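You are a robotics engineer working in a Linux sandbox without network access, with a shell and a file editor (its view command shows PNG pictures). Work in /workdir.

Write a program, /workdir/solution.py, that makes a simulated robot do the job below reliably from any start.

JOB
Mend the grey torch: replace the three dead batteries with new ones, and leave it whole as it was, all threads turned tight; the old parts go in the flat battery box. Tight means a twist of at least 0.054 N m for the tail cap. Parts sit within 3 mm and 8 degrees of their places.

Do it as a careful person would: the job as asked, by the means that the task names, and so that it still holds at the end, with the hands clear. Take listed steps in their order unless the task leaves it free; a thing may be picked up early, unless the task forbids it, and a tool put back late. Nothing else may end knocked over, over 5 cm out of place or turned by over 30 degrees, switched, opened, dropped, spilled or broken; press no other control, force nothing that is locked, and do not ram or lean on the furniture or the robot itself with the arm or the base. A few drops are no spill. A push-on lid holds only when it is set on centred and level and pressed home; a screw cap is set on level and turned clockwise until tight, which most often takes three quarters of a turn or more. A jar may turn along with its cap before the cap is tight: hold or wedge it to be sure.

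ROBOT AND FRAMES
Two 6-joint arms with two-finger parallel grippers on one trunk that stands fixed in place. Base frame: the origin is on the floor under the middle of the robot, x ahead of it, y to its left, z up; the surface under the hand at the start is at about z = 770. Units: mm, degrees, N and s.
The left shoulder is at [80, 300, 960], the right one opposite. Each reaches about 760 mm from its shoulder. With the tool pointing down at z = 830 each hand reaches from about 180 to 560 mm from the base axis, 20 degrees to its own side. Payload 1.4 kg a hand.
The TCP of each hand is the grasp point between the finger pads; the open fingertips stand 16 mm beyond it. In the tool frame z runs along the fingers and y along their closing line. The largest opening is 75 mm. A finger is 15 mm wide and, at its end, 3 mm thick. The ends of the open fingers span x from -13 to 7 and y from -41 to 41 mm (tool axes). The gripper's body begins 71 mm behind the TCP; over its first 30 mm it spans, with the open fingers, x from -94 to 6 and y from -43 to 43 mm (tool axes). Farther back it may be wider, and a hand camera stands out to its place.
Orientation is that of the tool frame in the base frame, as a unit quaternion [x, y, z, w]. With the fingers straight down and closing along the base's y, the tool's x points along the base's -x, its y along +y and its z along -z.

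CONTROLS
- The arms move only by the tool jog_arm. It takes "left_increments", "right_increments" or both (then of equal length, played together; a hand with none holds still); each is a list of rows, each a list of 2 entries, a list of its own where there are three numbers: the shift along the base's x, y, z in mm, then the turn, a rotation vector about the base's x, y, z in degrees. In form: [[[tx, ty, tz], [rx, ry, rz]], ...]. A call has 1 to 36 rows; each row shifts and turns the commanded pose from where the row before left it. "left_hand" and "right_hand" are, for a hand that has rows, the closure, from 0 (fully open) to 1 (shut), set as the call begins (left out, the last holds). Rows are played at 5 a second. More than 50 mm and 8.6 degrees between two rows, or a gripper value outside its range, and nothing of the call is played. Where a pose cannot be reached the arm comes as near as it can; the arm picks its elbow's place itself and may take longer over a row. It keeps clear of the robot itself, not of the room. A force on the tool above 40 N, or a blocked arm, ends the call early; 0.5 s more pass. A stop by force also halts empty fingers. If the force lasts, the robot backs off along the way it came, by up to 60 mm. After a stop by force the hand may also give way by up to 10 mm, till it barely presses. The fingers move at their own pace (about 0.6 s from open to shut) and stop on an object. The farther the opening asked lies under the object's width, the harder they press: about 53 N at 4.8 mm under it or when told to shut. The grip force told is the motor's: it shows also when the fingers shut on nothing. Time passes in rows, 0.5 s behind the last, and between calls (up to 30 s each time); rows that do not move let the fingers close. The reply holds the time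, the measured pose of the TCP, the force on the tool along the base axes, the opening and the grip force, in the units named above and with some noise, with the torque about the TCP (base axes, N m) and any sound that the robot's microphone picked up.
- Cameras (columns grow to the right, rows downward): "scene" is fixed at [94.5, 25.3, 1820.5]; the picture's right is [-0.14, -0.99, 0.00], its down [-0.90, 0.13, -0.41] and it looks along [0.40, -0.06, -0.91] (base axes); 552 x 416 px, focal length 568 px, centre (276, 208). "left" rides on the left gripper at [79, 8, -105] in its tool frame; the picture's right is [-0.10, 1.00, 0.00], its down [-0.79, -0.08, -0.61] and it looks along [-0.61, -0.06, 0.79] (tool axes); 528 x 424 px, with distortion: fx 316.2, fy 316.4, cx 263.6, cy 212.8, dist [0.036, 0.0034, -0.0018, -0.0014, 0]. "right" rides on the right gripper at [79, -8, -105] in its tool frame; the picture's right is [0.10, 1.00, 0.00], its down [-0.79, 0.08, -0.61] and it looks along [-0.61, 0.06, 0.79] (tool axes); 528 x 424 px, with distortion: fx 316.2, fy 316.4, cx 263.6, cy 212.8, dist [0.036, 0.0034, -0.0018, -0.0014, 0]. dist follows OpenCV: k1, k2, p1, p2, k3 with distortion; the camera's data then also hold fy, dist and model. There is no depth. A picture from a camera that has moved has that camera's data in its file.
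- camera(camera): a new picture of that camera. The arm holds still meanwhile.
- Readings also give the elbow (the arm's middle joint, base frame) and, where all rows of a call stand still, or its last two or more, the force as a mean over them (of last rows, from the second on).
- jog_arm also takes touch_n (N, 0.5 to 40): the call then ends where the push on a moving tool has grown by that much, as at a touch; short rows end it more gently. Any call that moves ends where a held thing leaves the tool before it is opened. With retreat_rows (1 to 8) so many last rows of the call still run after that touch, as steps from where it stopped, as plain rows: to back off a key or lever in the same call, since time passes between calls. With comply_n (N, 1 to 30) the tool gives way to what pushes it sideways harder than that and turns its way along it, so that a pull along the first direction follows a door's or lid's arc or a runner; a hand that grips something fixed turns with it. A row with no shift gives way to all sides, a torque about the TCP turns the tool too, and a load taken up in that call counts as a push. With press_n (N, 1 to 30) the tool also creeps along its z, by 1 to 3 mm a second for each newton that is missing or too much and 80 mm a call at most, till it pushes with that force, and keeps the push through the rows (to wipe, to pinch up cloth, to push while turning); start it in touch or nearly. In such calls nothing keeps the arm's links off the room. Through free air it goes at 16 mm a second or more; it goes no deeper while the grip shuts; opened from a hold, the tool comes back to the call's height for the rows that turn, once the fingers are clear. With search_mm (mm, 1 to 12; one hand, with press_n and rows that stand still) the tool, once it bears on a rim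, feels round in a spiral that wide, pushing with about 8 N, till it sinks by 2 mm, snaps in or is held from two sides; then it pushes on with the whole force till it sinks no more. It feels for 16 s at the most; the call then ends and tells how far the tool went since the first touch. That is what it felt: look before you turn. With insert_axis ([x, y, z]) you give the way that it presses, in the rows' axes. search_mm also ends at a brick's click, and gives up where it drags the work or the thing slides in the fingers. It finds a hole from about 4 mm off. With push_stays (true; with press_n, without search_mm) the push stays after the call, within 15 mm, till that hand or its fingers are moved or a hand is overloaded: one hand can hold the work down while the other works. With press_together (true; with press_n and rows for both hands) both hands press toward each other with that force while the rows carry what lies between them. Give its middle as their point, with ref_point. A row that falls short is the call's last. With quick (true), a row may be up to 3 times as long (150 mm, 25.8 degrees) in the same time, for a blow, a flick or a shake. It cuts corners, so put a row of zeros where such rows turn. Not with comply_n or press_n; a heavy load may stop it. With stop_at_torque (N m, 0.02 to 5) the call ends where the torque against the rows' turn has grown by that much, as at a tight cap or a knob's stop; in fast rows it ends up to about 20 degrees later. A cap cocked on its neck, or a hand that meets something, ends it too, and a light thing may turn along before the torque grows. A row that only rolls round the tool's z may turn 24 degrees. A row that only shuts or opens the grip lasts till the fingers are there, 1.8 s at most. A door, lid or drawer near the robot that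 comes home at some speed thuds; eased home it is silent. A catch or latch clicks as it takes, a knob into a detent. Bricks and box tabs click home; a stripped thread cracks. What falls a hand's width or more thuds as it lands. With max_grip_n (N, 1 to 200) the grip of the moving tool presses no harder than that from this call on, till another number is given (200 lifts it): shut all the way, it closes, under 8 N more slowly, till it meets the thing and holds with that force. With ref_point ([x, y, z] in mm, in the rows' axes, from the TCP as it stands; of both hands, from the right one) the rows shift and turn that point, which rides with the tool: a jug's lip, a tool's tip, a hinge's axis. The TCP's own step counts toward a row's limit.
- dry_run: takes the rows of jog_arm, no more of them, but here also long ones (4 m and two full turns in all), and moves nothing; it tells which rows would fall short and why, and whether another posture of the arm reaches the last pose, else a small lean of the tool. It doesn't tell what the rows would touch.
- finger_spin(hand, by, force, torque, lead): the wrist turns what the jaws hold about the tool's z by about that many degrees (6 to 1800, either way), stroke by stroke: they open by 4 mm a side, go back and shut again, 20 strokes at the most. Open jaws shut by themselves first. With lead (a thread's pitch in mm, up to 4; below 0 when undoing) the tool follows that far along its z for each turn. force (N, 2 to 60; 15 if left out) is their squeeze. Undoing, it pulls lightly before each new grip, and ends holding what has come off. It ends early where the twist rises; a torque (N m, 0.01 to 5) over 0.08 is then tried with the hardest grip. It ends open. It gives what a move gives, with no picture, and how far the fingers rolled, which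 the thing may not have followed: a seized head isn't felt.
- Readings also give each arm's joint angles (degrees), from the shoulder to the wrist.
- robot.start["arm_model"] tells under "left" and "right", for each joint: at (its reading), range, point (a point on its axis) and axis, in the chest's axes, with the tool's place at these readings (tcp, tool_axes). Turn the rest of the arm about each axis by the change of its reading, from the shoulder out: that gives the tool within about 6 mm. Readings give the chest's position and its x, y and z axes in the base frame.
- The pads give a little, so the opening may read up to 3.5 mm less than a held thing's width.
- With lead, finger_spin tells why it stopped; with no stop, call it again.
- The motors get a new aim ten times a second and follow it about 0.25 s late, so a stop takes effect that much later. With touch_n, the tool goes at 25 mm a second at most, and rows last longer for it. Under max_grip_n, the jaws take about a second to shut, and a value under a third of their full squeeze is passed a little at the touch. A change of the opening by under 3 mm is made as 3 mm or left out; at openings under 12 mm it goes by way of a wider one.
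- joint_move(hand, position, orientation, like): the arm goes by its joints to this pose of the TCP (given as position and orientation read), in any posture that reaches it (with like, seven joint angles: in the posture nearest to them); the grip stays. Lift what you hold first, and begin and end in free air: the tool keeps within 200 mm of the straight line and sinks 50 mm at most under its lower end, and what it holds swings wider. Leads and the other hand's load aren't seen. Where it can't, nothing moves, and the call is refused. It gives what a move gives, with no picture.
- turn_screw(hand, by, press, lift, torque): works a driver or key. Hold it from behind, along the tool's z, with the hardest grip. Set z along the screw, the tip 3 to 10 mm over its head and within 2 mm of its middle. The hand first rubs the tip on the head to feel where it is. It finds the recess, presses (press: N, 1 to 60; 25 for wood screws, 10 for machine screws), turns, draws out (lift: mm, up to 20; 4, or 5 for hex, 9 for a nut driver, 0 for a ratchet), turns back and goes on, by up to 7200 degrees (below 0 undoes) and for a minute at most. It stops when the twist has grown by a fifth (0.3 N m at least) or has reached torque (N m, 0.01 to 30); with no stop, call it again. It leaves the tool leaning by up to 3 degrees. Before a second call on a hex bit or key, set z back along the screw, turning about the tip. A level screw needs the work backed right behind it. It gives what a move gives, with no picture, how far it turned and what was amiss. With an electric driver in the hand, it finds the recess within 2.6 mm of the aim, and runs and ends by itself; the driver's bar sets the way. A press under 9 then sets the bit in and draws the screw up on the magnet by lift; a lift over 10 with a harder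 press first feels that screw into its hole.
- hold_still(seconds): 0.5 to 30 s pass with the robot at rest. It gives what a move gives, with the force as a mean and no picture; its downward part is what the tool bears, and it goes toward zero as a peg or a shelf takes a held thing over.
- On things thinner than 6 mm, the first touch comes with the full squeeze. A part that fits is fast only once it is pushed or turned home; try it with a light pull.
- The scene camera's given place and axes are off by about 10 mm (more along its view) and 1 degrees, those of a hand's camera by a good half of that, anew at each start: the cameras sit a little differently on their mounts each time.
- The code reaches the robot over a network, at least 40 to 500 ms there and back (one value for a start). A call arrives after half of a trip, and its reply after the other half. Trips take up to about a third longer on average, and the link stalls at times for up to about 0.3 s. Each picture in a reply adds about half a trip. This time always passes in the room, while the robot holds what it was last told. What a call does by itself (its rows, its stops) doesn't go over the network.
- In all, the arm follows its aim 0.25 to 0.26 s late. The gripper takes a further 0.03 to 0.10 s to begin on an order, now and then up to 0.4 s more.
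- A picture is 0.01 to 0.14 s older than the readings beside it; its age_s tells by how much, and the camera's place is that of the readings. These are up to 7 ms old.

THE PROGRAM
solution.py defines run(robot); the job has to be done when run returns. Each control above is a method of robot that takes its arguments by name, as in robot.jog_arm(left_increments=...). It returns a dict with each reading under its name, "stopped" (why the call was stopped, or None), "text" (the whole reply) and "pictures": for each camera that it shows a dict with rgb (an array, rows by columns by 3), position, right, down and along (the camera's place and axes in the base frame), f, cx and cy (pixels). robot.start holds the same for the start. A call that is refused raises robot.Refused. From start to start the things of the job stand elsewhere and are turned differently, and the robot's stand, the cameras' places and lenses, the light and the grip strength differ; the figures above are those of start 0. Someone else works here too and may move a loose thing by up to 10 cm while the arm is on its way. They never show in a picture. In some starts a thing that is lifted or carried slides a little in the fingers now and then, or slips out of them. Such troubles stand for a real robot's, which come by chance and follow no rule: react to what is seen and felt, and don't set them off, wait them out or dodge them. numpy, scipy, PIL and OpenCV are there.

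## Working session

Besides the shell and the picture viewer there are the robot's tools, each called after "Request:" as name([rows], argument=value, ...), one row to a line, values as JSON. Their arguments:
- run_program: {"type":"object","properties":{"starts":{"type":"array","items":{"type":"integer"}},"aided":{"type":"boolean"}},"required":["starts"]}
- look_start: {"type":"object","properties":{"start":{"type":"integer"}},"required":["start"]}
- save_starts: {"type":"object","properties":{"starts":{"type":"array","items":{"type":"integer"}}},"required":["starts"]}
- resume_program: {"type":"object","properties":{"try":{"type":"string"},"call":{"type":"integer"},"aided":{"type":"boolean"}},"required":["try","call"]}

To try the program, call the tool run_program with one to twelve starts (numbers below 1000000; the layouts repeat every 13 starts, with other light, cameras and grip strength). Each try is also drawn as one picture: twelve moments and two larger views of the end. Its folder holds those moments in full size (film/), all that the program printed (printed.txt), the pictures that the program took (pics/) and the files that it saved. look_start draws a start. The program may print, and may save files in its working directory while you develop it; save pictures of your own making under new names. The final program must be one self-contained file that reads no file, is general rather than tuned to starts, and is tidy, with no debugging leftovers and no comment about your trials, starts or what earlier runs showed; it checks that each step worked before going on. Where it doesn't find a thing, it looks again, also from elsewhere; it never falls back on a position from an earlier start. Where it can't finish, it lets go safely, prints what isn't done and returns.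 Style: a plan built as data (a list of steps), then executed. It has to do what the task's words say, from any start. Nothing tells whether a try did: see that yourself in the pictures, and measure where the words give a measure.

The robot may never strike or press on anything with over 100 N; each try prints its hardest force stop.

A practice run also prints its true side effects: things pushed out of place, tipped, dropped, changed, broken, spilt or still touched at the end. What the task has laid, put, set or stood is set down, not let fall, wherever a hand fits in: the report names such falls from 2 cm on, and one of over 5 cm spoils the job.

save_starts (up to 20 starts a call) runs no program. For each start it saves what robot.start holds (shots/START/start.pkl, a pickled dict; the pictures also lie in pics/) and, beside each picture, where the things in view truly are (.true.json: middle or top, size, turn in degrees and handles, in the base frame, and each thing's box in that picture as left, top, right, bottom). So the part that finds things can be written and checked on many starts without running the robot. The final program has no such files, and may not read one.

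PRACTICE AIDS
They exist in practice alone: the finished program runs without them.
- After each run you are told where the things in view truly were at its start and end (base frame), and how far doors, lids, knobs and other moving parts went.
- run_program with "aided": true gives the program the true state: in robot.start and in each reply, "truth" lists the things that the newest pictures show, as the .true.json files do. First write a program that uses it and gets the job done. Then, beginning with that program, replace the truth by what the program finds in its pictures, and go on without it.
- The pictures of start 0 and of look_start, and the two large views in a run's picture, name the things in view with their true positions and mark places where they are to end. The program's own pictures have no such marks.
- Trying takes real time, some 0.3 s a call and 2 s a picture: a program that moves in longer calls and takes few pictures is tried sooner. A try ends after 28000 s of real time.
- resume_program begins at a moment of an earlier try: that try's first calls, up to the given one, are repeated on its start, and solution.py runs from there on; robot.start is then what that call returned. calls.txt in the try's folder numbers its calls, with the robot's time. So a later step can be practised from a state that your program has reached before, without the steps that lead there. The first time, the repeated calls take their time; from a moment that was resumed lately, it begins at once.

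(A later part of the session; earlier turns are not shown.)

```bash
cd /workdir; cat src/64_handling.py src/80_plan.py
```

```text
    # -- finding things

    def look_at(self, arm, target, way, distance):
        """A picture of a place, taken as nearly along a given way as may be."""
        def eye(across, along, roll, far):
            gaze = np.stack([across, along, -np.ones_like(roll)], -1)
            return back(frame(target, gaze, heading(roll)), far) @ inv(GAZE)

        def lay_out(*values):
            tool = eye(*values)
            height = carry(tool, TIP * EZ)[:, 2] - self.room.top
            return (angle((tool @ GAZE)[:, :3, 2], way) / 8 + np.abs(values[3] - distance) / 50
                    + shortfall(height, distance - 170, distance - 165)), [{arm: tool}]

        goal = eye(*self.choose([(-1, 1.5), (-1.2, 1.2), (-150, 150), (distance, distance + 90)],
                                lay_out, None, None, "look"))
        self.make_way(arm.other, goal, back(goal, -80))
        self.travel(arm, goal)
        return arm.look()

    def scan(self, arm, target, distance=310):
        """Pictures of a part of the table from three sides."""
        if arm.load is None and arm.width < 70:
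            arm.jaws(75)
        target = np.r_[target[:2], self.room.top]
        outward = azimuth(target - arm.pivots[0])
        return [self.look_at(arm, target, heading(outward + side, -68), distance)
                for side in (-85, 0, 85)]

    def fit_resting(self, thing, guess, views, spread=4.0):
        upright = abs(guess[2, 2]) > 0.7
        about = frame(guess[:3, 3], EZ, guess[:3, 0 if upright else 2])
        turns = [0.3, 0.3, 0] if upright else [0, 1, spread]
        return fit_shape(thing.shape, guess, [spread, spread, 1.5] + turns, views, about)

    def spot(self, thing, views):
        """Search pictures for a resting thing, and note its place if it is there."""
        allowed = (MAP[..., 0] > self.room.edge) & self.room.before_card(MAP)
        for each in self.things:
            if each is not thing and each.holder is None:
                allowed &= norm((MAP - each.at[:3, 3])[..., :2]) > 9
        shape, top, guesses = thing.shape, self.room.top, []
        length = shape.high - shape.low
        if shape in (TORCH_SHAPE, CAP_SHAPE):
            guesses = [(back(where, shape.high), match) for where, match
                       in sightings(views, power_symbol, (9, 9), top + length, allowed, 3)]
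        for where, match in sightings(views, thing.likeness, (length, 2 * shape.radius),
                                      top + shape.radius, allowed, 2):
            guesses += [(back(frame(where[:3, 3], way * where[:3, 0], EZ),
                              (shape.low + shape.high) / 2), match) for way in (1, -1)]
        fits = [self.fit_resting(thing, guess, views) for guess, match in guesses if match > 0.2]
        print("  spot", thing.name, [round(float(m), 2) for _, m in guesses], [(w[:3, 3].round(), round(float(s), 2)) for w, s in fits])  #D
        axis = EZ if thing.at is None else thing.at[:3, 2]
        where, strength = max(fits, key=lambda fit: fit[1] + 0.1 * fit[0][:3, 2] @ axis,
                              default=(None, 0))
        found = strength > (CELL_FOUND if shape in (DEAD_SHAPE, FRESH_SHAPE) else FOUND)
        if found:
            thing.seen_at(where)
        return found

    def find(self, thing):
        """Look for a resting thing where it was last, and then all over the table."""
        places = [] if thing.at is None else [thing.at[:2, 3]]
        for place in places + [(380, 200), (400, 20), (400, -160), (400, 370)]:
            arm = max(self.arms, key=lambda arm: arm.sign * place[1] + 200 * (arm.load is None))
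            if self.spot(thing, self.scan(arm, place)):
                thing.doubt = 360
                return
        raise Lost(thing)

    def fit_held(self, thing, guess, views):
        """One picture tells the distance poorly, so the likeliest place on the ray is taken."""
        lengthwise, tool = np.abs(thing.grip[:3, 2]), thing.holder.at
        own = views[0].side == thing.holder.side
        shifts = np.hypot([2, 1, 1.5] if own else 2.5, 3.5 * lengthwise * (1 - EY))
        turns = [1, 3, 1] * (1 - lengthwise)
        where, strength = fit_shape(thing.shape, guess, np.r_[shifts, turns], views, back(tool, -8))
        ray = unit(where[:3, 3] - views[0].camera[:3, 3])
        way, miss = np.array([ray, (where - guess)[:3, 3]]) @ tool[:3, :3] / shifts
        return moved(where, -ray * (way @ miss) / (way @ way)), strength

    def measure(self, thing, view, needed=True):
        """Correct a thing's pose from a picture in which it should be about where expected.
        Returns how strongly it shows there."""
        if thing.holder is None:
            fit, guess, least = self.fit_resting, thing.at, FOUND * 0.8
        else:
            fit, guess, least = self.fit_held, thing.holder.at @ thing.squared(), FOUND / 2
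        turned, doubt, shift = 0, 0, np.zeros(3)
        if thing.shape.fins:
            turned, doubt, shift = fit_turn(thing.shape, guess, np.hypot(thing.doubt, 5), view)
        where, strength = fit(thing, moved(guess, shift) @ twirl(turned), [view])
        print("  measure", TAP.n, view.side[0], thing.name, gap(where, thing.at).round(1), round(float(strength), 2), *([f"turn {turned:.0f}+-{doubt:.0f} err", TAP.phase(where)] if doubt else []))  #D
        if strength > least:
            thing.seen_at(where)
            thing.doubt = doubt
            if thing.holder is not None:
                own = thing.holder.side == view.side
                thing.grip = thing.sighted if own else thing.grip @ twirl(turned)
        elif needed:
            raise Lost(thing)
        return strength * (strength > least)

    def measure_both(self, *points):
        """Find how a point of the left hand's load stands to one of the right hand's load.
        Each camera counts for little along its own line of sight. Returns the last picture."""
        def places():
            return np.array([carry(arm.load.at, point) for arm, point in zip(self.arms, points)])

        spans, weights = [np.subtract(*places())], [np.eye(3) / 3 ** 2]
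        for view in self.left.look(), self.right.look():
            strength = min([self.measure(arm.load, view, needed=False) for arm in self.arms])
            if strength:
                rays, blur = unit(places() - view.camera[:3, 3]), max(0.6, 0.2 / strength ** 2)
                spans.append(np.subtract(*places()))
                weights.append(inv(blur ** 2 * np.eye(3) + 3 ** 2 * rays.T @ rays))
        span = inv(sum(weights)) @ sum(map(np.dot, weights, spans))
        work = self.right.load
        print("  both", *[(s @ work.at[:3, :3]).round(1) for s in spans + [span]])  #D
        work.seen_at(moved(work.at, np.subtract(*places()) - span))
        return view

    # -- taking and leaving things

    def close_in(self, arm, thing, goal, within, distances=(55, 30, 0)):
        """Bring the open fingers around a thing by sight; goal() is the pose for that.
        Returns the last picture."""
        self.travel(arm, back(goal(), distances[0]))
        self.measure(thing, arm.look())
        for here, there in zip(distances, distances[1:]):
            arm.settle(back(goal(), here), 6 if there else 4)
            arm.go(back(goal(), there), 3, pace=10)
            view = arm.look()
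            self.measure(thing, view)
        arm.settle(goal(), within)
        return view

    def grip(self, arm, thing, grasp):
        if abs(arm.jaws(0, grasp.force) - grasp.width) > 3:
            print("  grip", arm.width)  #D
            arm.jaws(grasp.opening)
            arm.back_off(40)
            raise Trouble(f"the {arm.side} hand got no proper hold of the {thing.name}")
        print("  grip", TAP.n, thing.name, arm.width)  #D
        thing.grasp = grasp

    def pick(self, arm, thing, grasp, cost=no_cost):
        """Lift a resting thing. cost(where, tool) tells which grips are to be preferred."""
        def lay_out(swivel, share):
            tool = aim(thing.at, grasp.grip(share), swivel)
            return (cost(thing.at, tool) + angle((tool + tool @ GAZE)[:, :3, 2], -EZ) / 40
                    + tips_above(table, tool, grasp.opening),
                    [{arm: each} for each in (tool, back(tool, 55), raised(tool, 40))])

        table = min(self.room.top, thing.at[2, 3] - thing.shape.radius)
        swivel, share = self.choose([(-180, 180), (0, 1)], lay_out, grasp.opening, [thing],
                                    f"pick up the {thing.name}")

        def goal():
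            return aim(thing.at, grasp.grip(share), swivel)

        self.make_way(arm.other, goal(), back(goal(), 70))
        arm.jaws(grasp.opening)
        self.close_in(arm, thing, goal, grasp.within)
        self.grip(arm, thing, grasp)
        thing.pass_to(arm)
        arm.go(raised(arm.at, 40), pace=6)

    def put_down(self, arm, cost=no_cost):
        """Set an arm's load, if any, on bare table. cost(where) tells which spots are best."""
        def lay_out(x, y, rise, bearing, swivel, share):
            where = placed(x, y, height, bearing, 90 * upright)
            tool = aim(raised(where, np.maximum(rise, 0)), thing.grip, swivel)
            later = aim(where, thing.usual.grip(share), swivel * upright)
            return (cost(where) + self.crowding(thing, where) + 5 * np.abs(tool[:, 2, 1])
                    + tips_above(self.room.top - 2, tool, arm.width + 12) + np.maximum(rise, 0),
                    [{arm: each} for each in (tool, back(tool, 55), raised(tool, 40))]
                    + [{thing.taker: later}, {thing.taker: back(later, 55)}])

        thing = arm.load
        if thing is None:
            return
        upright = thing.usual in UPRIGHT and bool(thing.grip[2, 2] < -0.3)
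        height = self.room.top + (-thing.shape.low if upright else thing.shape.radius)
        x, y, rise, bearing, swivel, _ = self.choose(
            [(self.room.edge, 520), (-220, 420), (-20, 10), (-180, 180),
             (-180, 180) if upright else (-12, 12), (0, 1)],
            lay_out, thing.usual.opening, [thing], f"set down the {thing.name}")
        where = placed(x, y, height + max(rise, 0), bearing, 90 * upright)
        self.set_down(arm, aim(where, thing.grip, swivel))

    def crowding(self, thing, where):
        """A cost for leaving a thing near others, or where it may roll off the table."""
        balls = place_balls(where, thing.shape.balls)
        gaps = [(self.room.leeway(balls[..., :3]) - balls[..., 3]).min(-1)]
        gaps += [ball_gap(balls, place_balls(each.at, each.shape.balls)) - 8
                 for each in self.things if each is not thing and each.holder is None]
        brink = np.maximum(self.room.edge + 110 - where[:, 0, 3], 0) / 60
        return shortfall(np.min(gaps, 0), 8, 40) + brink + np.abs(where[:, 1, 2])

    def set_down(self, arm, goal):
        """Lower the load to the tool pose goal. The fingers first fence it in till it is still."""
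        thing = arm.load
        self.make_way(arm.other, goal, back(goal, 70))
        self.travel(arm, raised(goal, 35))
        where = goal @ thing.grip
        self.check_grip(arm)
        goal = where @ inv(thing.grip)
        arm.go(raised(goal, 5), 1.5, pace=8)
        arm.settle(raised(goal, 0.5), 0.8, tries=5)
        thing.pass_to(None)
        width = arm.width
        arm.jaws(width + 5)
        arm.play([], 6)
        arm.jaws(min(width + 16, 75))
        arm.back_off(50)
        self.measure(thing, arm.look())

    def check_grip(self, arm):
        """Look how the load lies in the fingers."""
        self.measure(arm.load, arm.look(), needed=False)

    def meet(self, thing, poses, what, cost=no_cost, slope=(-70, 70), tilts=(0,)):
        """Take a held thing to where the other hand can work on it, also after some tilts.

        poses(where, swivel, share) lists the poses that this hand has to take if the thing is
        at where. swivel and share are free to choose; the best ones are returned."""
        def holding(x, y, z, bearing, elevation, swivel, tilt=0):
            return aim(placed(x, y, z, bearing, elevation + tilt), thing.grip, swivel)

        def lay_out(*values):
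            tools = [holding(*values[:6], tilt) for tilt in tilts]
            moments = [{arm: tool, arm.other: other} for tool in tools
                       for other in poses(tool @ thing.grip, *values[6:])]
            (tool, other), where = moments[0].values(), tools[0] @ thing.grip
            moments += [{arm: each[arm], arm.other: back(each[arm.other], 55)}
                        for each in (moments[0], moments[len(moments) // len(tilts) - 1])]
            backhanded = 6 * np.maximum(arm.other.sign * other[:, 1, 2], 0)
            return (self.room.peril(where[:, :3, 3]) + backhanded + cost(where, other),
                    moments + [{arm: back(tool, 45)}])

        arm = thing.holder
        values = self.choose(
            [(max(self.room.edge, 220), 440), (-120, 140), (850, 1000), (-180, 180), slope,
             (-100, 100), (-180, 180), (0, 1)], lay_out, 45, [each.load for each in self.arms], what)
        tool = holding(*values[:6])
        self.make_way(arm.other, tool)
        self.travel(arm, tool)
        arm.settle(tool, 2)
        self.check_grip(arm)
        return values[6:]

    def hand_over(self, thing, grasp, cost=no_cost):
        def poses(where, swivel, share):
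            return [aim(where, grasp.grip(share), swivel)]

        def cramped(where, tool):
            room = finger_gap((tool, grasp.width, grasp.opening),
                              (where @ inv(thing.grip), giver.width, giver.width + 20))
            return cost(where, tool) + np.maximum(3 - room, 0) ** 2 / 2

        giver, taker = thing.holder, thing.holder.other
        choice = self.meet(thing, poses, f"hand over the {thing.name}", cramped)
        taker.jaws(grasp.opening)
        self.close_in(taker, thing, lambda: poses(thing.at, *choice)[0], grasp.within)
        self.grip(taker, thing, grasp)
        thing.pass_to(taker)
        self.let_go(giver)

    def let_go(self, arm):
        """Leave a thing to the other hand."""
        self.relax()
        arm.jaws(min(arm.width + 20, 75))
        arm.back_off(45)

    def bring_near(self, thing, arm):
        """Lift a thing in whatever way it allows, and set it down where it is easy to take."""
        def cost(where, tool):
            return 6 * (inv(tool) @ where)[:, 2, 2] * (usual in UPRIGHT)

        shape, usual = thing.shape, thing.usual
        anyhow = Grasp((shape.low + shape.high) / 2, TIP - shape.radius / 2, [(-180, 180)],
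                       usual.opening, usual.width, usual.force)
        for helper in arm, arm.other:
            self.put_down(helper)
            with suppress(OutOfReach):
                self.pick(helper, thing, anyhow, cost)
                return self.put_down(helper)

    def hold(self, arm, thing, grasp, cost=no_cost):
        """See to it that an arm has a thing in a certain grasp."""
        if arm.load is thing and thing.grasp is grasp:
            return
        self.put_down(arm)
        if thing.holder is not None:
            return self.hand_over(thing, grasp, cost)
        try:
            self.pick(arm, thing, grasp, cost)
        except OutOfReach:
            self.bring_near(thing, arm)
            raise

    def recover(self, trouble):
        """Part the hands, and look for what has slipped from them or is not where it was."""
        for arm in self.arms:
            arm.anchor()
        if self.room is None:
            return
        if isinstance(trouble, Lost) and trouble.thing.holder is None:
            self.missing.add(trouble.thing)
        self.left.held_width = self.right.held_width = 0
        self.relax()
        for arm in self.arms:
            if arm.load is not None and arm.width < 4:
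                self.missing.add(arm.load)
                arm.load.pass_to(None)
        for arm in sorted(self.arms, key=lambda arm: arm.load is not None):
            if arm.load is None:
                arm.jaws(min(arm.width + 6, 75))
            if self.clearance({arm: arm.true_q[None], arm.other: arm.other.true_q}) < 12:
                if arm.load is not None and arm.other.load is None:
                    arm.go(raised(arm.at, 40), pace=8)
                else:
                    arm.back_off(45)
        for arm in self.arms:
            if arm.load is not None and arm.width < arm.load.grasp.width - 5:
                self.put_down(arm)
            arm.held_width = arm.width
        for thing in list(self.missing):
            self.find(thing)
            self.missing.remove(thing)



# ---------------------------------------------------------------- the plan

def make_plan(job):
    """The steps: what each is called, what it does and, for those that must not be done
    twice, how to tell that it is done although it ended in trouble."""
    def loose(thing, wanted=True):
        return lambda: (thing in job.things) == wanted

    plan = [("calibrate the arms", job.calibrate, None),
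            ("find the torch and the new cells", job.take_stock, None),
            ("take the torch", job.take_torch, None),
            ("unscrew the tail cap", job.unscrew_cap, loose(job.cap)),
            ("set the tail cap aside", job.park_cap, None),
            ("take out the carrier", job.take_out_carrier, loose(job.carrier))]
    for number, (dead, fresh) in enumerate(zip(job.dead, job.fresh), 1):
        plan += [(f"pull out dead cell {number}", partial(job.pull_cell, dead), loose(dead)),
                 (f"lay dead cell {number} aside", partial(job.put_down, job.left), None),
                 (f"fetch new cell {number}", partial(job.fetch_cell, fresh), None),
                 (f"put in new cell {number}", partial(job.put_in_cell, fresh), None)]
    plan += [("put the carrier back", job.put_carrier_back, None),
             ("screw the tail cap tight", job.screw_cap, None),
             ("free the right hand", job.take_tail, None),
             ("find the flat battery box", job.find_box, None)]
    for number, (dead, berth) in enumerate(zip(job.dead, BERTHS), 1):
        plan += [(f"box dead cell {number}", partial(job.box_cell, dead, berth), loose(dead, False))]
    return plan + [("stand the torch up in its place", job.stand_torch, None),
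                   ("take the hands clear", job.clear_hands, None)]


def carry_out(job, name, action, is_done):
    """Try a step again and again, and sort things out in between. Tells whether it worked."""
    trouble = None
    for _ in range(8):
        try:
            if trouble is not None:
                job.recover(trouble)
            if is_done is None or not is_done():
                action()
            mark(name)  #D
            return True
        except (Trouble, ValueError) as error:
            trouble = error
            print(f"{name}: {trouble}")
            print("  TROUBLE", TAP.n, [f.name for f in traceback.extract_tb(error.__traceback__)])  #D
    return False


def run(robot):
    job = Job(robot)
    plan = make_plan(job)
    while plan and carry_out(job, *plan[0]):
        plan.pop(0)
    if plan:
        job.missing.clear()
        carry_out(job, "let go", job.clear_hands, None)
        print("Not done:", "; ".join(name for name, _, _ in plan))
    else:
        print("The torch is mended, and its dead cells are in the flat battery box.")
```

```bash
cd /workdir; cat src/55_things.py src/62_motion.py
```

```text
# ---------------------------------------------------------------- the things of the job

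class Thing:
    """A loose part. Its z axis points to the torch's tail, or to a cell's plus end.

    likeness tells how to spot it. It is always set down so that the arm taker can lift it
    again with the grasp usual."""

    def __init__(self, name, shape, likeness, taker, usual):
        self.name, self.shape, self.likeness = name, shape, likeness
        self.taker, self.usual = taker, usual
        self.place = None                  # its pose, while it rests
        self.holder = self.grasp = None    # the arm that holds it, and how
        self.grip = None                   # its pose in that arm's tool,
        self.sighted = None                # and the same as the other hand last saw it
        self.doubt = 360                   # how far it may be turned about its axis unseen
        self.spills = False                # whether its z axis must never point down

    @property
    def at(self):
        return self.place if self.holder is None else self.holder.at @ self.sighted

    def seen_at(self, where):
        self.place = where
        if self.holder is not None:
            self.sighted = inv(self.holder.at) @ where

    def squared(self):
        """Its grip, centred and squared as the fingers make it."""
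        axis = self.grip[:3, 2]
        axis = axis * (EY if abs(axis[1]) > 0.7 else 1 - EY)
        return frame(self.grip[:3, 3] * (1 - EY), axis, self.grip[:3, 0])

    def pass_to(self, arm):
        """Note that an arm, or none, holds it from now on."""
        self.place = self.at
        if self.holder is not None:
            self.holder.load = None
        self.holder = arm
        if arm is not None:
            arm.load, arm.held_width, self.grip = self, arm.width, inv(arm.at) @ self.place
            self.grip = self.sighted = self.squared()
        self.doubt = np.hypot(self.doubt, 12)


class Grasp:
    """A way to hold a round thing, at any turn about its axis.

    The point of the axis at the height along lies depth beyond the TCP. At a pitch of 0 the
    axis points along the tool's x, and at 90 to the wrist; pitches holds the ranges allowed."""

    def __init__(self, along, depth, pitches, opening, width, force, within=0.8):
        self.along, self.depth, self.pitches = along, depth, np.array(pitches, float)
        self.opening, self.width, self.force, self.within = opening, width, force, within

    def pitch(self, share):
        index, rest = np.divmod(np.minimum(share, 0.999) * len(self.pitches), 1)
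        low, high = self.pitches[np.int_(index)].T
        return low + rest * (high - low)

    def grip(self, share):
        """The thing's pose in the tool; share (0 to 1) picks one of the pitches."""
        return back(frame([-0.4, 0, self.depth], heading(0, -self.pitch(share)), EY), self.along)


class EndGrasp(Grasp):
    """A grasp with a finger on each end."""

    def grip(self, share):
        return frame([-1.5, 0, self.depth], heading(self.pitch(share)), EZ)


class EitherWay(Grasp):
    """A grasp for a thing whose ends are alike: along counts toward the camera's side."""

    def grip(self, share):
        return back(super().grip(share), -2 * self.along * (self.pitch(share) > 90))


def twirl(degrees):
    return spin(np.multiply.outer(degrees, EZ))


def placed(x, y, z, bearing, elevation):
    """A round thing's pose, given by its place and the heading of its axis."""
    place = np.stack(np.broadcast_arrays(x, y, z), -1)
    return frame(place, heading(bearing, elevation), heading(bearing + 90))


def aim(where, grip, swivel):
    """The tool's pose for a grip on a round thing. The swivel about the thing's axis is
    counted from where the fingers point down or, at an upright thing, ahead."""
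    around = frame(where[..., :3, 3], where[..., :3, 2],
                   np.where(np.abs(where[..., 2:3, 2]) > 0.95, EX, -EZ))
    return around @ twirl(swivel - azimuth(grip[..., 2, :3] + 0.2 * grip[..., 0, :3])) @ inv(grip)


def facing(grip):
    """The same grip on a round thing, but with its x axis toward the wrist."""
    return frame(grip[..., :3, 3], grip[..., :3, 2], -EZ)


def raised(a, height):
    return pose(np.multiply.outer(height, EZ)) @ a


END_OVER_END = spin(180 * EX)
BY_TAIL = Grasp(43, 0, [(40, 95)], 56, 27.5, 45, within=1)
BY_BARREL = Grasp(10, 7, [(-8, -8)], 50, 27.5, 50, within=1)
BY_CAP = Grasp(3.5, TIP, [(90, 90)], 46, 27.5, 30)
BY_ENDS = EndGrasp(0, 7, [(90, 90), (-90, -90)], 72, 52.8, 45)
BY_WAIST = Grasp(6, 6.5, [(180, 180)], 42, 20.5, 45, within=1)
FOR_TURNING = EitherWay(6, 6.5, [(0, 0), (180, 180)], 42, 20.5, 45, within=1)
BY_TOP = Grasp(8, 13.5, [(25, 37), (143, 155)], 28, 9.4, 30)
BY_MIDDLE = Grasp(-7, 14, [(0, 0), (180, 180)], 24, 9, 50)
BY_NEAR_END = EitherWay(12, 13.5, [(20, 30), (200, 210)], 24, 9.4, 30)
BY_FAR_END = EitherWay(-12, 13.5, [(12, 26), (192, 206)], 24, 9.4, 30)
FROM_SLOT = Grasp(0, 15, [(0, 0), (180, 180)], 15, 8.6, 200)
UPRIGHT = (BY_TAIL, BY_CAP)                # the grasps for things that stand


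    # -- keeping clear

    def clearance(self, postures, width=None, touched=None):
        """The room left around arms in the given postures, many at once. With touched, a list
        of things that are worked on, the fingers may meet those, the table and each other."""
        balls = [arm.balls(q, arm.width if width is None or arm.load else width, arm.load)
                 for arm, q in postures.items()]
        resting = [place_balls(thing.at, thing.shape.balls) for thing in self.things
                   if thing.holder is None and thing not in (touched or [])]
        gaps, recoil = [], 10 * (touched is not None and len(balls) == 2)
        for (body, tips), q in zip(balls, postures.values()):
            for part in (body, tips) if np.ndim(q) > 1 else ():
                gaps.append((self.room.distance(part[..., :3]) - part[..., 3]).min(-1))
                gaps += [ball_gap(part, np.vstack(resting)) - recoil] if resting else []
                if part is body or touched is None:
                    gaps.append((part[..., 2] - part[..., 3]).min(-1) - self.room.top)
        if len(balls) == 2:
            pairs = list(itertools.product(*balls))
            gaps += [ball_gap(*pair) for pair in (pairs if touched is None else pairs[:3])]
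            gaps.append(ball_gap(*(body[..., :7, :] for body, _ in balls)) - FOREARMS_APART)
        return np.min(gaps, 0)

    def choose(self, ranges, lay_out, width, touched, what):
        """The values within ranges that suit best.

        lay_out(*values) gives, for many values at once, a cost and a list of moments, each
        a dict of tool poses by arm. All moments have to be in reach and clear."""
        def rate(values):
            cost, moments = lay_out(*values.T)
            moments = [{arm: arm.inverse(tool) for arm, tool in each.items()} for each in moments]
            margin = np.min([np.minimum(arm.margin(q), WRIST_SWING - np.abs(q[:, 4] - 90))
                             for each in moments for arm, q in each.items()], 0)
            way = sum(norm(q - arm.q) for arm, q in moments[0].items())
            cost = cost + shortfall(margin, 3, 14) + way / 300
            total = np.full(len(values), np.inf)
            for batch in np.array_split(np.argsort(cost), len(values) // 100):
                if cost[batch[0]] < np.sort(total)[9]:
                    room = np.min([self.clearance({arm: q[batch] for arm, q in each.items()},
                                                  width, touched) for each in moments], 0)
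                    total[batch] = cost[batch] + shortfall(room, 1, 16)
            return total

        (low, high), random = np.array(ranges, float).T, self.random
        values = random.uniform(low, high, (min(200 * 3 ** len(ranges), 12000), len(ranges)))
        for scatter in (0.08, 0.05, 0.025, 0.012, 0):
            total = rate(values)
            best = values[np.argsort(total)[:10]]
            nearby = best + scatter * (high - low) * random.normal(size=(40,) + best.shape)
            values = np.clip(np.vstack([best, *nearby]), low, high)
        print("  choose", what, best[0], round(total.min(), 2))  #D
        globals()["WHY"] = lambda v=best[0]: explain(self, lay_out, v, width, touched)  #D
        if total.min() >= UNFIT:
            WHY()  #D
            raise OutOfReach(f"there is no room or reach to {what}")
        return best[0]

    def travel(self, arm, goal):
        """Go to a pose through free air, by way of other postures where need be."""
        def route(*stops):
            stops = [start, *stops, end]
            return np.array([q for a, b in zip(stops, stops[1:]) for q in [a] + arm.swing(b, a)])

        def mouth_up(path):
            tools = arm.forward(path)
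            axes = (tools @ arm.load.grip)[:, :3, 2]
            lifts = np.maximum(angle(axes, EZ) - 86, 0)[:, None] * unit(np.cross(axes, EZ))
            return arm.inverse(pose(tools[:, :3, 3], turn(lifts) @ tools[:, :3, :3]))

        def is_free(path, ample):
            path = np.linspace(path[:-1], path[1:], 3, axis=1).reshape(-1, 6)
            room = self.clearance({arm: path, arm.other: arm.other.true_q})
            way = np.r_[0, np.cumsum(norm(np.diff(path, axis=0)))]
            needed = np.minimum(room[0] + 0.7 * way, room[-1] + 0.7 * (way[-1] - way))
            return (room + 2 > np.minimum(needed, ample)).all() and arm.margin(path).min() > -3

        start, end, random = arm.true_q, arm.solve(goal), self.random
        escapes = [[arm.inverse(moved(back(tool, away), [0, arm.sign * aside, rise]))
                    for away, aside, rise in grid([0, 40], [0, 50], [0, 40, 90])]
                   for tool in (arm.at, goal)]
        paths = [route()] + [route(*stops) for stops in itertools.product(*escapes)]
        for scatter in np.linspace(8, 30, 500):
            middle = random.normal(random.dirichlet([1, 1, 1]) @ [start, end, HOME], scatter)
            paths.append(route(random.choice(escapes[0]), middle, random.choice(escapes[1])))
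        paths.sort(key=len)
        spills = arm.load is not None and arm.load.spills
        path = next((path for ample in (22, 6) for path in (map(mouth_up, paths) if spills else paths)
                     if is_free(path, ample)), None)
        if path is None:
            print("    way", start.round(), end.round(), self.clearance({arm: route(), arm.other: arm.other.true_q}).round())  #D
            raise Trouble(f"the {arm.side} hand finds no free way")
        arm.follow(path[1:], 3)

    def make_way(self, arm, *goals):
        """Take an arm out of the way of the other one, which is to take the given poses."""
        def gaps(q):
            mine = np.concatenate(arm.balls(q, arm.width, arm.load), -2)
            return np.array([ball_gap(balls, busy.reshape(-1, 4)) for balls in mine])

        busy = np.hstack(arm.other.balls(arm.other.inverse(np.array(goals)), 50, arm.other.load))
        if gaps(arm.true_q[None]) > 45:
            return
        if arm.load is None:
            return self.travel(arm, arm.forward(HOME))

        def aside(x, y, z, yaw):
            return pose(np.stack([x, y, z], -1), turn(np.multiply.outer(yaw, EZ)) @ arm.at[:3, :3])

        def lay_out(*values):
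            tool = aside(*values)
            return (shortfall(gaps(arm.inverse(tool)), 45, 60) + self.room.peril(tool[:, :3, 3])
                    + norm(tool[:, :3, 3] - arm.at[:3, 3]) / 200), [{arm: tool}]

        self.travel(arm, aside(*self.choose([(200, 480), (-350, 350), (850, 980), (-60, 60)],
                                            lay_out, None, None, "make way")))

    def tilt_together(self, about, degrees):
        """Turn both hands as one, so that the z axis of the pose about rises, and back again."""
        left, right = self.arms
        middle, start, relative = pose(about[:3, 3]), right.at, inv(right.at) @ left.at
        for share in 0.33, 0.67, 1, 0.67, 0.33, 0:
            tilt = spin(share * degrees * unit(np.cross(about[:3, 2], EZ)))
            goal = middle @ tilt @ inv(middle) @ start
            path = right.line([goal], 4)
            left.play(left.leading(left.solve(right.forward(path) @ relative)), 2,
                      right.leading(path))
            print("  tilt", TAP.n, gap(inv(right.at) @ left.at, relative))  #D
            left.settle(right.at @ relative, 2.5)

    def press(self, force, point, rows=3):
        """Have the left hand push on what the right one holds, and that one push back."""
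        left, right = (np.linspace(arm.command, arm.q + arm.bias
                                   + arm.strain(arm.true_q, arm.sign * force, point), rows + 1)[1:]
                       for arm in self.arms)
        self.left.play(left, 2, right)

    def relax(self):
        self.press(np.zeros(3), np.zeros(3), 1)
```

```bash
cd /workdir; for s in 53 54 57 60 63 64; do echo "=== $s"; grep -v "^  " runs/049_start$s/log.txt | cut -c1-130 | awk '!/^mark/ || 1' | tr '\n' '|' | cut -c1-2600; echo; done
```

```text
=== 53
left mount [-7.78 -1.02  6.98  0.08  0.01 -0.05] 0.2046751159142754|right mount [-6.88 -0.67  2.85  0.06  0.17 -0.43] 0.110982388271598|offsets [ 0.22  0.51  0.04  2.6   0.93 -0.1 ] [-0.54  0.02  0.71  2.84 -1.04 -1.51] 0.26271492674842084|== mark 72 t=169 calibrate the arms 07:48 192 MB|stand [420.  244.  789.5] 0.7626947553717228|box [ 540.  -192.   809.5] 0.5330864583780938 [ 552.21 -199.43  806.16] 0.37059586093317504|stand [420.  252.  789.5] 0.8585243536836357|== mark 84 t=200 find the torch and the new cells 07:48 314 MB|== mark 115 t=253 take the torch 07:51 314 MB|== mark 186 t=403 unscrew the tail cap 08:00 314 MB|== mark 199 t=425 set the tail cap aside 08:01 314 MB|== mark 244 t=504 take out the carrier 08:05 314 MB|pull out dead cell 1: stopped in row 15 (left hand): the held thing left the tool; the commanded pose is now the measured one|pull out dead cell 1: the right hand finds no free way|pull out dead cell 1: there is no room or reach to pick up the carrier|== mark 396 t=813 pull out dead cell 1 08:16 314 MB|== mark 408 t=834 lay dead cell 1 aside 08:17 314 MB|== mark 434 t=881 fetch new cell 1 08:18 314 MB|== mark 511 t=991 put in new cell 1 08:23 314 MB|pull out dead cell 2: stopped in row 5 (left hand): the held thing left the tool;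 the commanded pose is now the measured one|== mark 602 t=1155 pull out dead cell 2 08:29 314 MB|== mark 617 t=1183 lay dead cell 2 aside 08:30 314 MB|== mark 638 t=1225 fetch new cell 2 08:32 314 MB|put in new cell 2: stopped in row 1 (left hand): the held thing left the tool; the commanded pose is now the measured one|== mark 700 t=1324 put in new cell 2 08:36 314 MB|== mark 768 t=1458 pull out dead cell 3 08:41 314 MB|== mark 783 t=1482 lay dead cell 3 aside 08:42 314 MB|== mark 807 t=1530 fetch new cell 3 08:43 314 MB|== mark 884 t=1645 put in new cell 3 08:47 314 MB|== mark 969 t=1801 put the carrier back 08:54 314 MB|== mark 1105 t=2035 screw the tail cap tight 09:08 314 MB|== mark 1126 t=2066 free the right hand 09:10 314 MB|box [ 552.  -200.   809.5] 0.777252863073046 [ 553.54 -200.16  805.23] 0.52791035223018|== mark 1133 t=2080 find the flat battery box 09:11 314 MB|box dead cell 1: the dead cell is not where it should be|== mark 1194 t=2204 box dead cell 1 09:21 375 MB|== mark 1238 t=2273 box dead cell 2 09:27 375 MB|== mark 1273 t=2332 box dead cell 3 09:33 375 MB|== mark 1286 t=2353 stand the torch up in its place 09:34 375 MB|== mark 1290 t=2365 take the hands clear 09:35 375 MB|== mark 1290 t=2365 end 09:35 375 MB|

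=== 54
left mount [-5.41 -1.72  7.38 -0.33  0.23 -0.15] 0.10576640755535538|right mount [-3.03  0.43 -0.96 -0.71 -0.1   0.12] 0.1067886461927429|offsets [-0.14  0.41  0.13  0.2  -0.75 -1.46] [-0.45  0.5  -0.34 -0.72 -0.11 -6.85] 0.25828782113988835|== mark 72 t=162 calibrate the arms 07:47 193 MB|stand [344.  252.  789.5] 0.6537343674500377|box [ 488.  -176.   809.5] 0.6203147859079505 [ 494.1  -178.29  807.4 ] 0.49336394462483163|stand [340.  256.  789.5] 0.7736776744336638|== mark 84 t=193 find the torch and the new cells 07:48 333 MB|== mark 119 t=249 take the torch 07:51 333 MB|== mark 182 t=382 unscrew the tail cap 07:59 333 MB|== mark 195 t=403 set the tail cap aside 08:00 333 MB|== mark 234 t=475 take out the carrier 08:04 333 MB|== mark 297 t=586 pull out dead cell 1 08:09 333 MB|== mark 310 t=610 lay dead cell 1 aside 08:10 333 MB|== mark 335 t=656 fetch new cell 1 08:12 333 MB|== mark 414 t=758 put in new cell 1 08:16 333 MB|pull out dead cell 2: stopped in row 5 (left hand): the held thing left the tool; the commanded pose is now the measured one|== mark 519 t=934 pull out dead cell 2 08:23 333 MB|== mark 534 t=962 lay dead cell 2 aside 08:24 333 MB|== mark 561 t=1009 fetch new cell 2 08:26 333 MB|put in new cell 2: stopped in row 4 (left hand): the held thing left the tool; the commanded pose is now the measured one|put in new cell 2: the new cell is not where it should be|put in new cell 2: the carrier is not where it should be|put in new cell 2: the carrier is not where it should be|put in new cell 2: the carrier is not where it should be|put in new cell 2: the carrier is not where it should be|put in new cell 2: the carrier is not where it should be|put in new cell 2: the right hand got no proper hold of the carrier|FAILED put in new cell 2|== mark 792 t=1393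 end 08:37 333 MB|

=== 57
left mount [-5.43 -0.44  6.57 -0.62 -0.47  0.2 ] 0.10558287523005018|right mount [ 1.36 -1.14 -2.15  0.51 -0.34 -0.13] 0.10432586540808776|offsets [ 0.51 -0.17 -0.06  3.17  1.31 -1.11] [-0.45  0.17  0.6   1.45 -1.04 -4.14] 0.24552100420986986|== mark 72 t=147 calibrate the arms 07:47 192 MB|stand [436.   84.  789.5] 0.7372663498897438|box [ 580.  -332.   809.5] 0.5000568085401553 [ 591.46 -341.11  806.65] 0.33112583621064656|stand [436.   84.  789.5] 0.7060223279289873|== mark 84 t=174 find the torch and the new cells 07:47 251 MB|take the torch: stopped in row 9 (left hand): the held thing left the tool; the commanded pose is now the measured one|== mark 135 t=245 take the torch 07:50 252 MB|== mark 196 t=360 unscrew the tail cap 07:57 252 MB|== mark 210 t=379 set the tail cap aside 07:58 252 MB|== mark 253 t=442 take out the carrier 08:01 252 MB|pull out dead cell 1: stopped in row 24 (left hand): the held thing left the tool; the commanded pose is now the measured one|pull out dead cell 1: there is no room or reach to pick up the carrier|pull out dead cell 1: there is no room or reach to pick up the carrier|pull out dead cell 1: there is no room or reach to pick up the carrier|pull out dead cell 1: there is no room or reach to pick up the carrier|pull out dead cell 1: there is no room or reach to pick up the carrier|pull out dead cell 1: there is no room or reach to pick up the carrier|pull out dead cell 1: there is no room or reach to pick up the carrier|FAILED pull out dead cell 1|== mark 320 t=533 end 08:03 252 MB|

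=== 60
left mount [-9.73  0.38  8.53 -0.24 -0.49 -0.05] 0.1988592541459763|right mount [ 2.77  2.4  -8.98  0.05 -0.42 -0.09] 0.1058869922118701|offsets [ 0.82 -0.01  0.21  1.22  3.48  1.59] [0.53 0.42 0.48 1.02 1.03 2.13] 0.24709129351718542|== mark 72 t=162 calibrate the arms 07:47 192 MB|stand [372.  164.  789.5] 0.7648456254187905|box [ 508.  -296.   809.5] 0.5395412179187572 [ 514.54 -303.92  807.21] 0.3915387237557181|stand [368.  164.  789.5] 0.7972221596985769|== mark 84 t=193 find the torch and the new cells 07:48 276 MB|== mark 115 t=244 take the torch 07:50 276 MB|== mark 183 t=387 unscrew the tail cap 07:58 276 MB|== mark 197 t=408 set the tail cap aside 07:59 276 MB|== mark 235 t=475 take out the carrier 08:02 276 MB|== mark 296 t=588 pull out dead cell 1 08:07 276 MB|== mark 311 t=615 lay dead cell 1 aside 08:08 276 MB|== mark 338 t=664 fetch new cell 1 08:10 276 MB|== mark 416 t=776 put in new cell 1 08:15 276 MB|pull out dead cell 2: stopped in row 5 (left hand): the held thing left the tool; the commanded pose is now the measured one|== mark 519 t=959 pull out dead cell 2 08:22 276 MB|== mark 533 t=987 lay dead cell 2 aside 08:23 276 MB|== mark 561 t=1033 fetch new cell 2 08:25 276 MB|== mark 630 t=1125 put in new cell 2 08:29 276 MB|== mark 698 t=1260 pull out dead cell 3 08:34 276 MB|== mark 714 t=1284 lay dead cell 3 aside 08:35 276 MB|== mark 739 t=1328 fetch new cell 3 08:37 276 MB|== mark 809 t=1425 put in new cell 3 08:41 276 MB|== mark 873 t=1531 put the carrier back 08:46 276 MB|screw the tail cap tight: there is no room or reach to turn the cap|screw the tail cap tight: there is no room or reach to turn the cap|screw the tail cap tight: there is no room or reach to turn the cap|screw the tail cap tight: there is no room or reach to turn the cap|screw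 the tail cap tight: there is no room or reach to turn the cap|screw the tail cap tight: there is no room or reach to turn the cap|screw the tail cap tight: there is no room or reach to turn the cap|screw the tail cap tight: there is no room or reach to turn the cap|FAILED screw the tail cap tight|== mark 984 t=1707 end 08:55 276 MB|

=== 63
left mount [-6.04 -8.35  3.58 -0.14 -0.27 -0.03] 0.19734606883382422|right mount [ 1.6  -1.78  3.14  0.27  0.23 -0.04] 0.10325413903254314|offsets [-0.03 -0.3   0.4  -6.9  -0.11 -1.13] [ 0.04  0.57 -0.09  0.44 -1.87  3.12] 0.26074481213207784|== mark 72 t=156 calibrate the arms 07:48 192 MB|stand [384.  272.  789.5] 0.7651359944979185|box [ 500.  -160.   809.5] 0.6182837407928856 [ 501.73 -159.98  810.05] 0.3656634518206079|stand [384.  276.  789.5] 0.7159703758540545|== mark 96 t=210 find the torch and the new cells 07:49 342 MB|== mark 129 t=260 take the torch 07:51 342 MB|== mark 190 t=383 unscrew the tail cap 07:59 342 MB|== mark 203 t=404 set the tail cap aside 08:00 342 MB|== mark 245 t=476 take out the carrier 08:03 342 MB|== mark 306 t=580 pull out dead cell 1 08:08 342 MB|== mark 322 t=604 lay dead cell 1 aside 08:09 342 MB|== mark 351 t=652 fetch new cell 1 08:11 342 MB|== mark 423 t=743 put in new cell 1 08:14 342 MB|== mark 490 t=858 pull out dead cell 2 08:19 342 MB|== mark 504 t=879 lay dead cell 2 aside 08:19 342 MB|== mark 530 t=921 fetch new cell 2 08:21 342 MB|== mark 608 t=1020 put in new cell 2 08:25 342 MB|== mark 758 t=1278 pull out dead cell 3 08:36 342 MB|== mark 776 t=1306 lay dead cell 3 aside 08:37 342 MB|== mark 805 t=1352 fetch new cell 3 08:39 342 MB|put in new cell 3: a new cell does not go into its slot|put in new cell 3: a new cell does not go into its slot|put in new cell 3: a new cell does not go into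 its slot|put in new cell 3: a new cell does not go into its slot|put in new cell 3: a new cell does not go into its slot|put in new cell 3: a new cell does not go into its slot|put in new cell 3: a new cell does not go into its slot|put in new cell 3: a new cell does not go into its slot|FAILED put in new cell 3|== mark 1276 t=1937 end 09:02 342 MB|

=== 64
left mount [-8.11 -6.97 11.12 -0.29  0.48 -0.16] 0.19895307875691945|right mount [ 2.15 -5.36 -9.13  0.28 -0.7   0.14] 0.10421074435167754|offsets [-0.61  0.56  0.58  1.11 -2.7   1.58] [ 0.06 -0.1  -0.16 -5.65  0.46  2.69] 0.239315185440707|== mark 72 t=148 calibrate the arms 07:47 192 MB|stand [360.  132.  789.5] 0.7486240503056348|box [ 504.  -292.   809.5] 0.5177018678642795 [ 511.63 -297.94  807.49] 0.3788985810085309|stand [360.  136.  789.5] 0.7747050423963199|== mark 84 t=176 find the torch and the new cells 07:47 269 MB|take the torch: the torch is not where it should be|== mark 141 t=267 take the torch 07:51 269 MB|== mark 213 t=396 unscrew the tail cap 07:58 269 MB|== mark 225 t=413 set the tail cap aside 07:58 269 MB|== mark 265 t=473 take out the carrier 08:01 269 MB|== mark 328 t=570 pull out dead cell 1 08:06 269 MB|== mark 341 t=593 lay dead cell 1 aside 08:07 269 MB|== mark 369 t=643 fetch new cell 1 08:09 269 MB|== mark 450 t=736 put in new cell 1 08:13 269 MB|pull out dead cell 2: stopped in row 3 (left hand): the held thing left the tool; the commanded pose is now the measured one|== mark 553 t=880 pull out dead cell 2 08:19 269 MB|== mark 564 t=900 lay dead cell 2 aside 08:19 269 MB|== mark 590 t=940 fetch new cell 2 08:21 269 MB|== mark 661 t=1023 put in new cell 2 08:24 269 MB|pull out dead cell 3: stopped in row 5 (left hand): the held thing left the tool; the commanded pose is now the measured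 one|== mark 803 t=1232 pull out dead cell 3 08:33 269 MB|== mark 815 t=1248 lay dead cell 3 aside 08:34 269 MB|== mark 838 t=1285 fetch new cell 3 08:35 269 MB|== mark 912 t=1372 put in new cell 3 08:39 269 MB|put the carrier back: the carrier is not where it should be|put the carrier back: the carrier is not where it should be|put the carrier back: the carrier is not where it should be|put the carrier back: the carrier is not where it should be|put the carrier back: the carrier is not where it should be|put the carrier back: the carrier is not where it should be|put the carrier back: the carrier is not where it should be|put the carrier back: there is no room or reach to pick up the carrier|FAILED put the carrier back|== mark 1255 t=2097 end 09:11 269 MB|
```

```bash
cd /workdir; cat dev/t80.py dev/t72.py; cat sv.py fv.py | head -80; grep -n "def wide_contact" -A25 src/45_shapes.py
```

```text
exec(open('/workdir/dev/off.py').read())
def calls(run,lo,hi,side='left'):
    print('==',run)
    for n,name,kw,r in load(f'/workdir/runs/{run}/log.pkl'):
        if lo<=n<=hi and name!='camera': print(n,r.get('time'),'w',r.get(side+'_grip_width'),r.get(side+'_grasp_force'),r.get(side+'_position'),r.get('left_wrist_force'),r.get('right_wrist_force'),[(k[0],len(v)) for k,v in kw.items() if 'incr' in k],kw.get('max_grip_n') or '',[l for l in r['text'].split('\n') if 'heard' in l] or '')
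if __name__=='__main__':
    a=sys.argv[1:]
    for k in range(0,len(a),4): calls(a[k],int(a[k+1]),int(a[k+2]),a[k+3])
exec(open('/workdir/dev/off.py').read())
run=sys.argv[1]; name=sys.argv[2]; lo,hi=int(sys.argv[3]),int(sys.argv[4])
V=views(run); last=None
for n in sorted(V):
    if lo<=n<=hi:
        c=[(t['centre'],t.get('yaw'),t.get('tilt')) for t in V[n].truth if t['name']==name]
        if c and c!=last: print(n,V[n].side[0],c); last=c
#!/usr/bin/env python3
# sv.py run [size scale cols] n...   views of a run -> v/a.png (size 0 = whole)
exec(open('/workdir/dev/off.py').read())
sheet([np.zeros((8,8,3))]); V=views(sys.argv[1]); size,sc,cols=int(sys.argv[2]),float(sys.argv[3]),int(sys.argv[4]); K=sorted(V); ns=[]
for a in sys.argv[5:] or [':']:
    if ':' in a: ns+=eval(f'K[{a}]')
    elif '..' in a: lo,hi=map(int,a.split('..')); ns+=[k for k in K if lo<=k<=hi]
    else: ns.append(int(a))
sheet([crop(V[n],None,size,sc) if size else cv2.resize(V[n].rgb,None,fx=sc,fy=sc,interpolation=cv2.INTER_AREA) for n in ns],cols,labels=[f'{n}{V[n].side[0]}' for n in ns])
#!/usr/bin/env python3
# fv.py run size scale cols n...   views with their fits -> v/a.png
exec(open('/workdir/dev/off.py').read())
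V=views(sys.argv[1]); size,sc,cols=int(sys.argv[2]),float(sys.argv[3]),int(sys.argv[4]); K=sorted(V); ns=[]
for a in sys.argv[5:] or [':']:
    if ':' in a: ns+=eval(f'K[{a}]')
    elif '..' in a: lo,hi=map(int,a.split('..')); ns+=[k for k in K if lo<=k<=hi]
    else: ns.append(int(a))
ims=[];L=[]
for n in ns:
    v=V[n]; F=getattr(v,'fits',[]); best={}
    for f in F:
        if f[3]>=best.get(id(f[0]),f)[3]: best[id(f[0])]=f
    F=list(best.values())
    ims.append(crop(v,F[-1][2][:3,3] if F else carry(v.tool,8*EZ),size,sc,[Outline(f[0],f[2],v,2).points for f in F])); L.append(f'{n}{v.side[0]} '+' '.join(f'{f[3]:.2f}' for f in F))
sheet(ims,cols,labels=L)
202:def wide_contact(end, view):
203-    """How clearly the wide contact on the carrier's tail end shows, near a pose."""
204-    square = frame(end[:3, 3], view.camera[:3, 3] - end[:3, 3], view.camera[:3, 0])
205-    middles = carry(square, grid(*[np.arange(-3, 3.1, 0.25)] * 2, [0]))
206-    ways = heading(np.r_[0:360:15]) @ end[:3, :3].T
207-    inner, outer = (sample(view.tone[..., 0], view.project(middles[:, None] + radius * ways))
208-                    for radius in (3, 8))
209-    return ((inner - outer).mean(1) / (inner.std(1) + outer.std(1) + 0.02)).max()
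210-
211-
212-def cross_section(shape, turns, distance):
213-    """What an eye out on the x axis sees across the carrier, for each of its turns: 0 for
214-    nothing, 1 to 3 for the fins, less a half for their rims, 4 for red and 5 for white."""
215-    parts = [(1.07 * (x + 1j * y), 4.8, 4 + (paint == "white"))
216-             for x, y, _, _, _, paint in shape.rods if paint]
217-    parts += [(out * np.exp(1j * np.radians(fin)), 0.55, number - 0.5 * (out == 11))
218-              for number, fin in enumerate(shape.fins, 1) for out in np.arange(0.5, 11.1, 0.5)]
219-    centres, radii, labels = map(np.array, zip(*parts))
220-    rays = np.exp(1j * np.arctan2(np.arange(-14, 14.1, 0.25), -distance))
221-    seen = (centres * np.exp(1j * np.radians(turns))[:, None, None] - distance) / rays[:, None]
222-    chords = radii ** 2 - seen.imag ** 2
223-    depths = np.where(chords > 0, seen.real - np.sqrt(np.abs(chords)), np.inf)
224-    return np.where(np.isfinite(depths.min(-1)), labels[depths.argmin(-1)], 0)
225-
226-
227-def stripes(shape, where, view):
```

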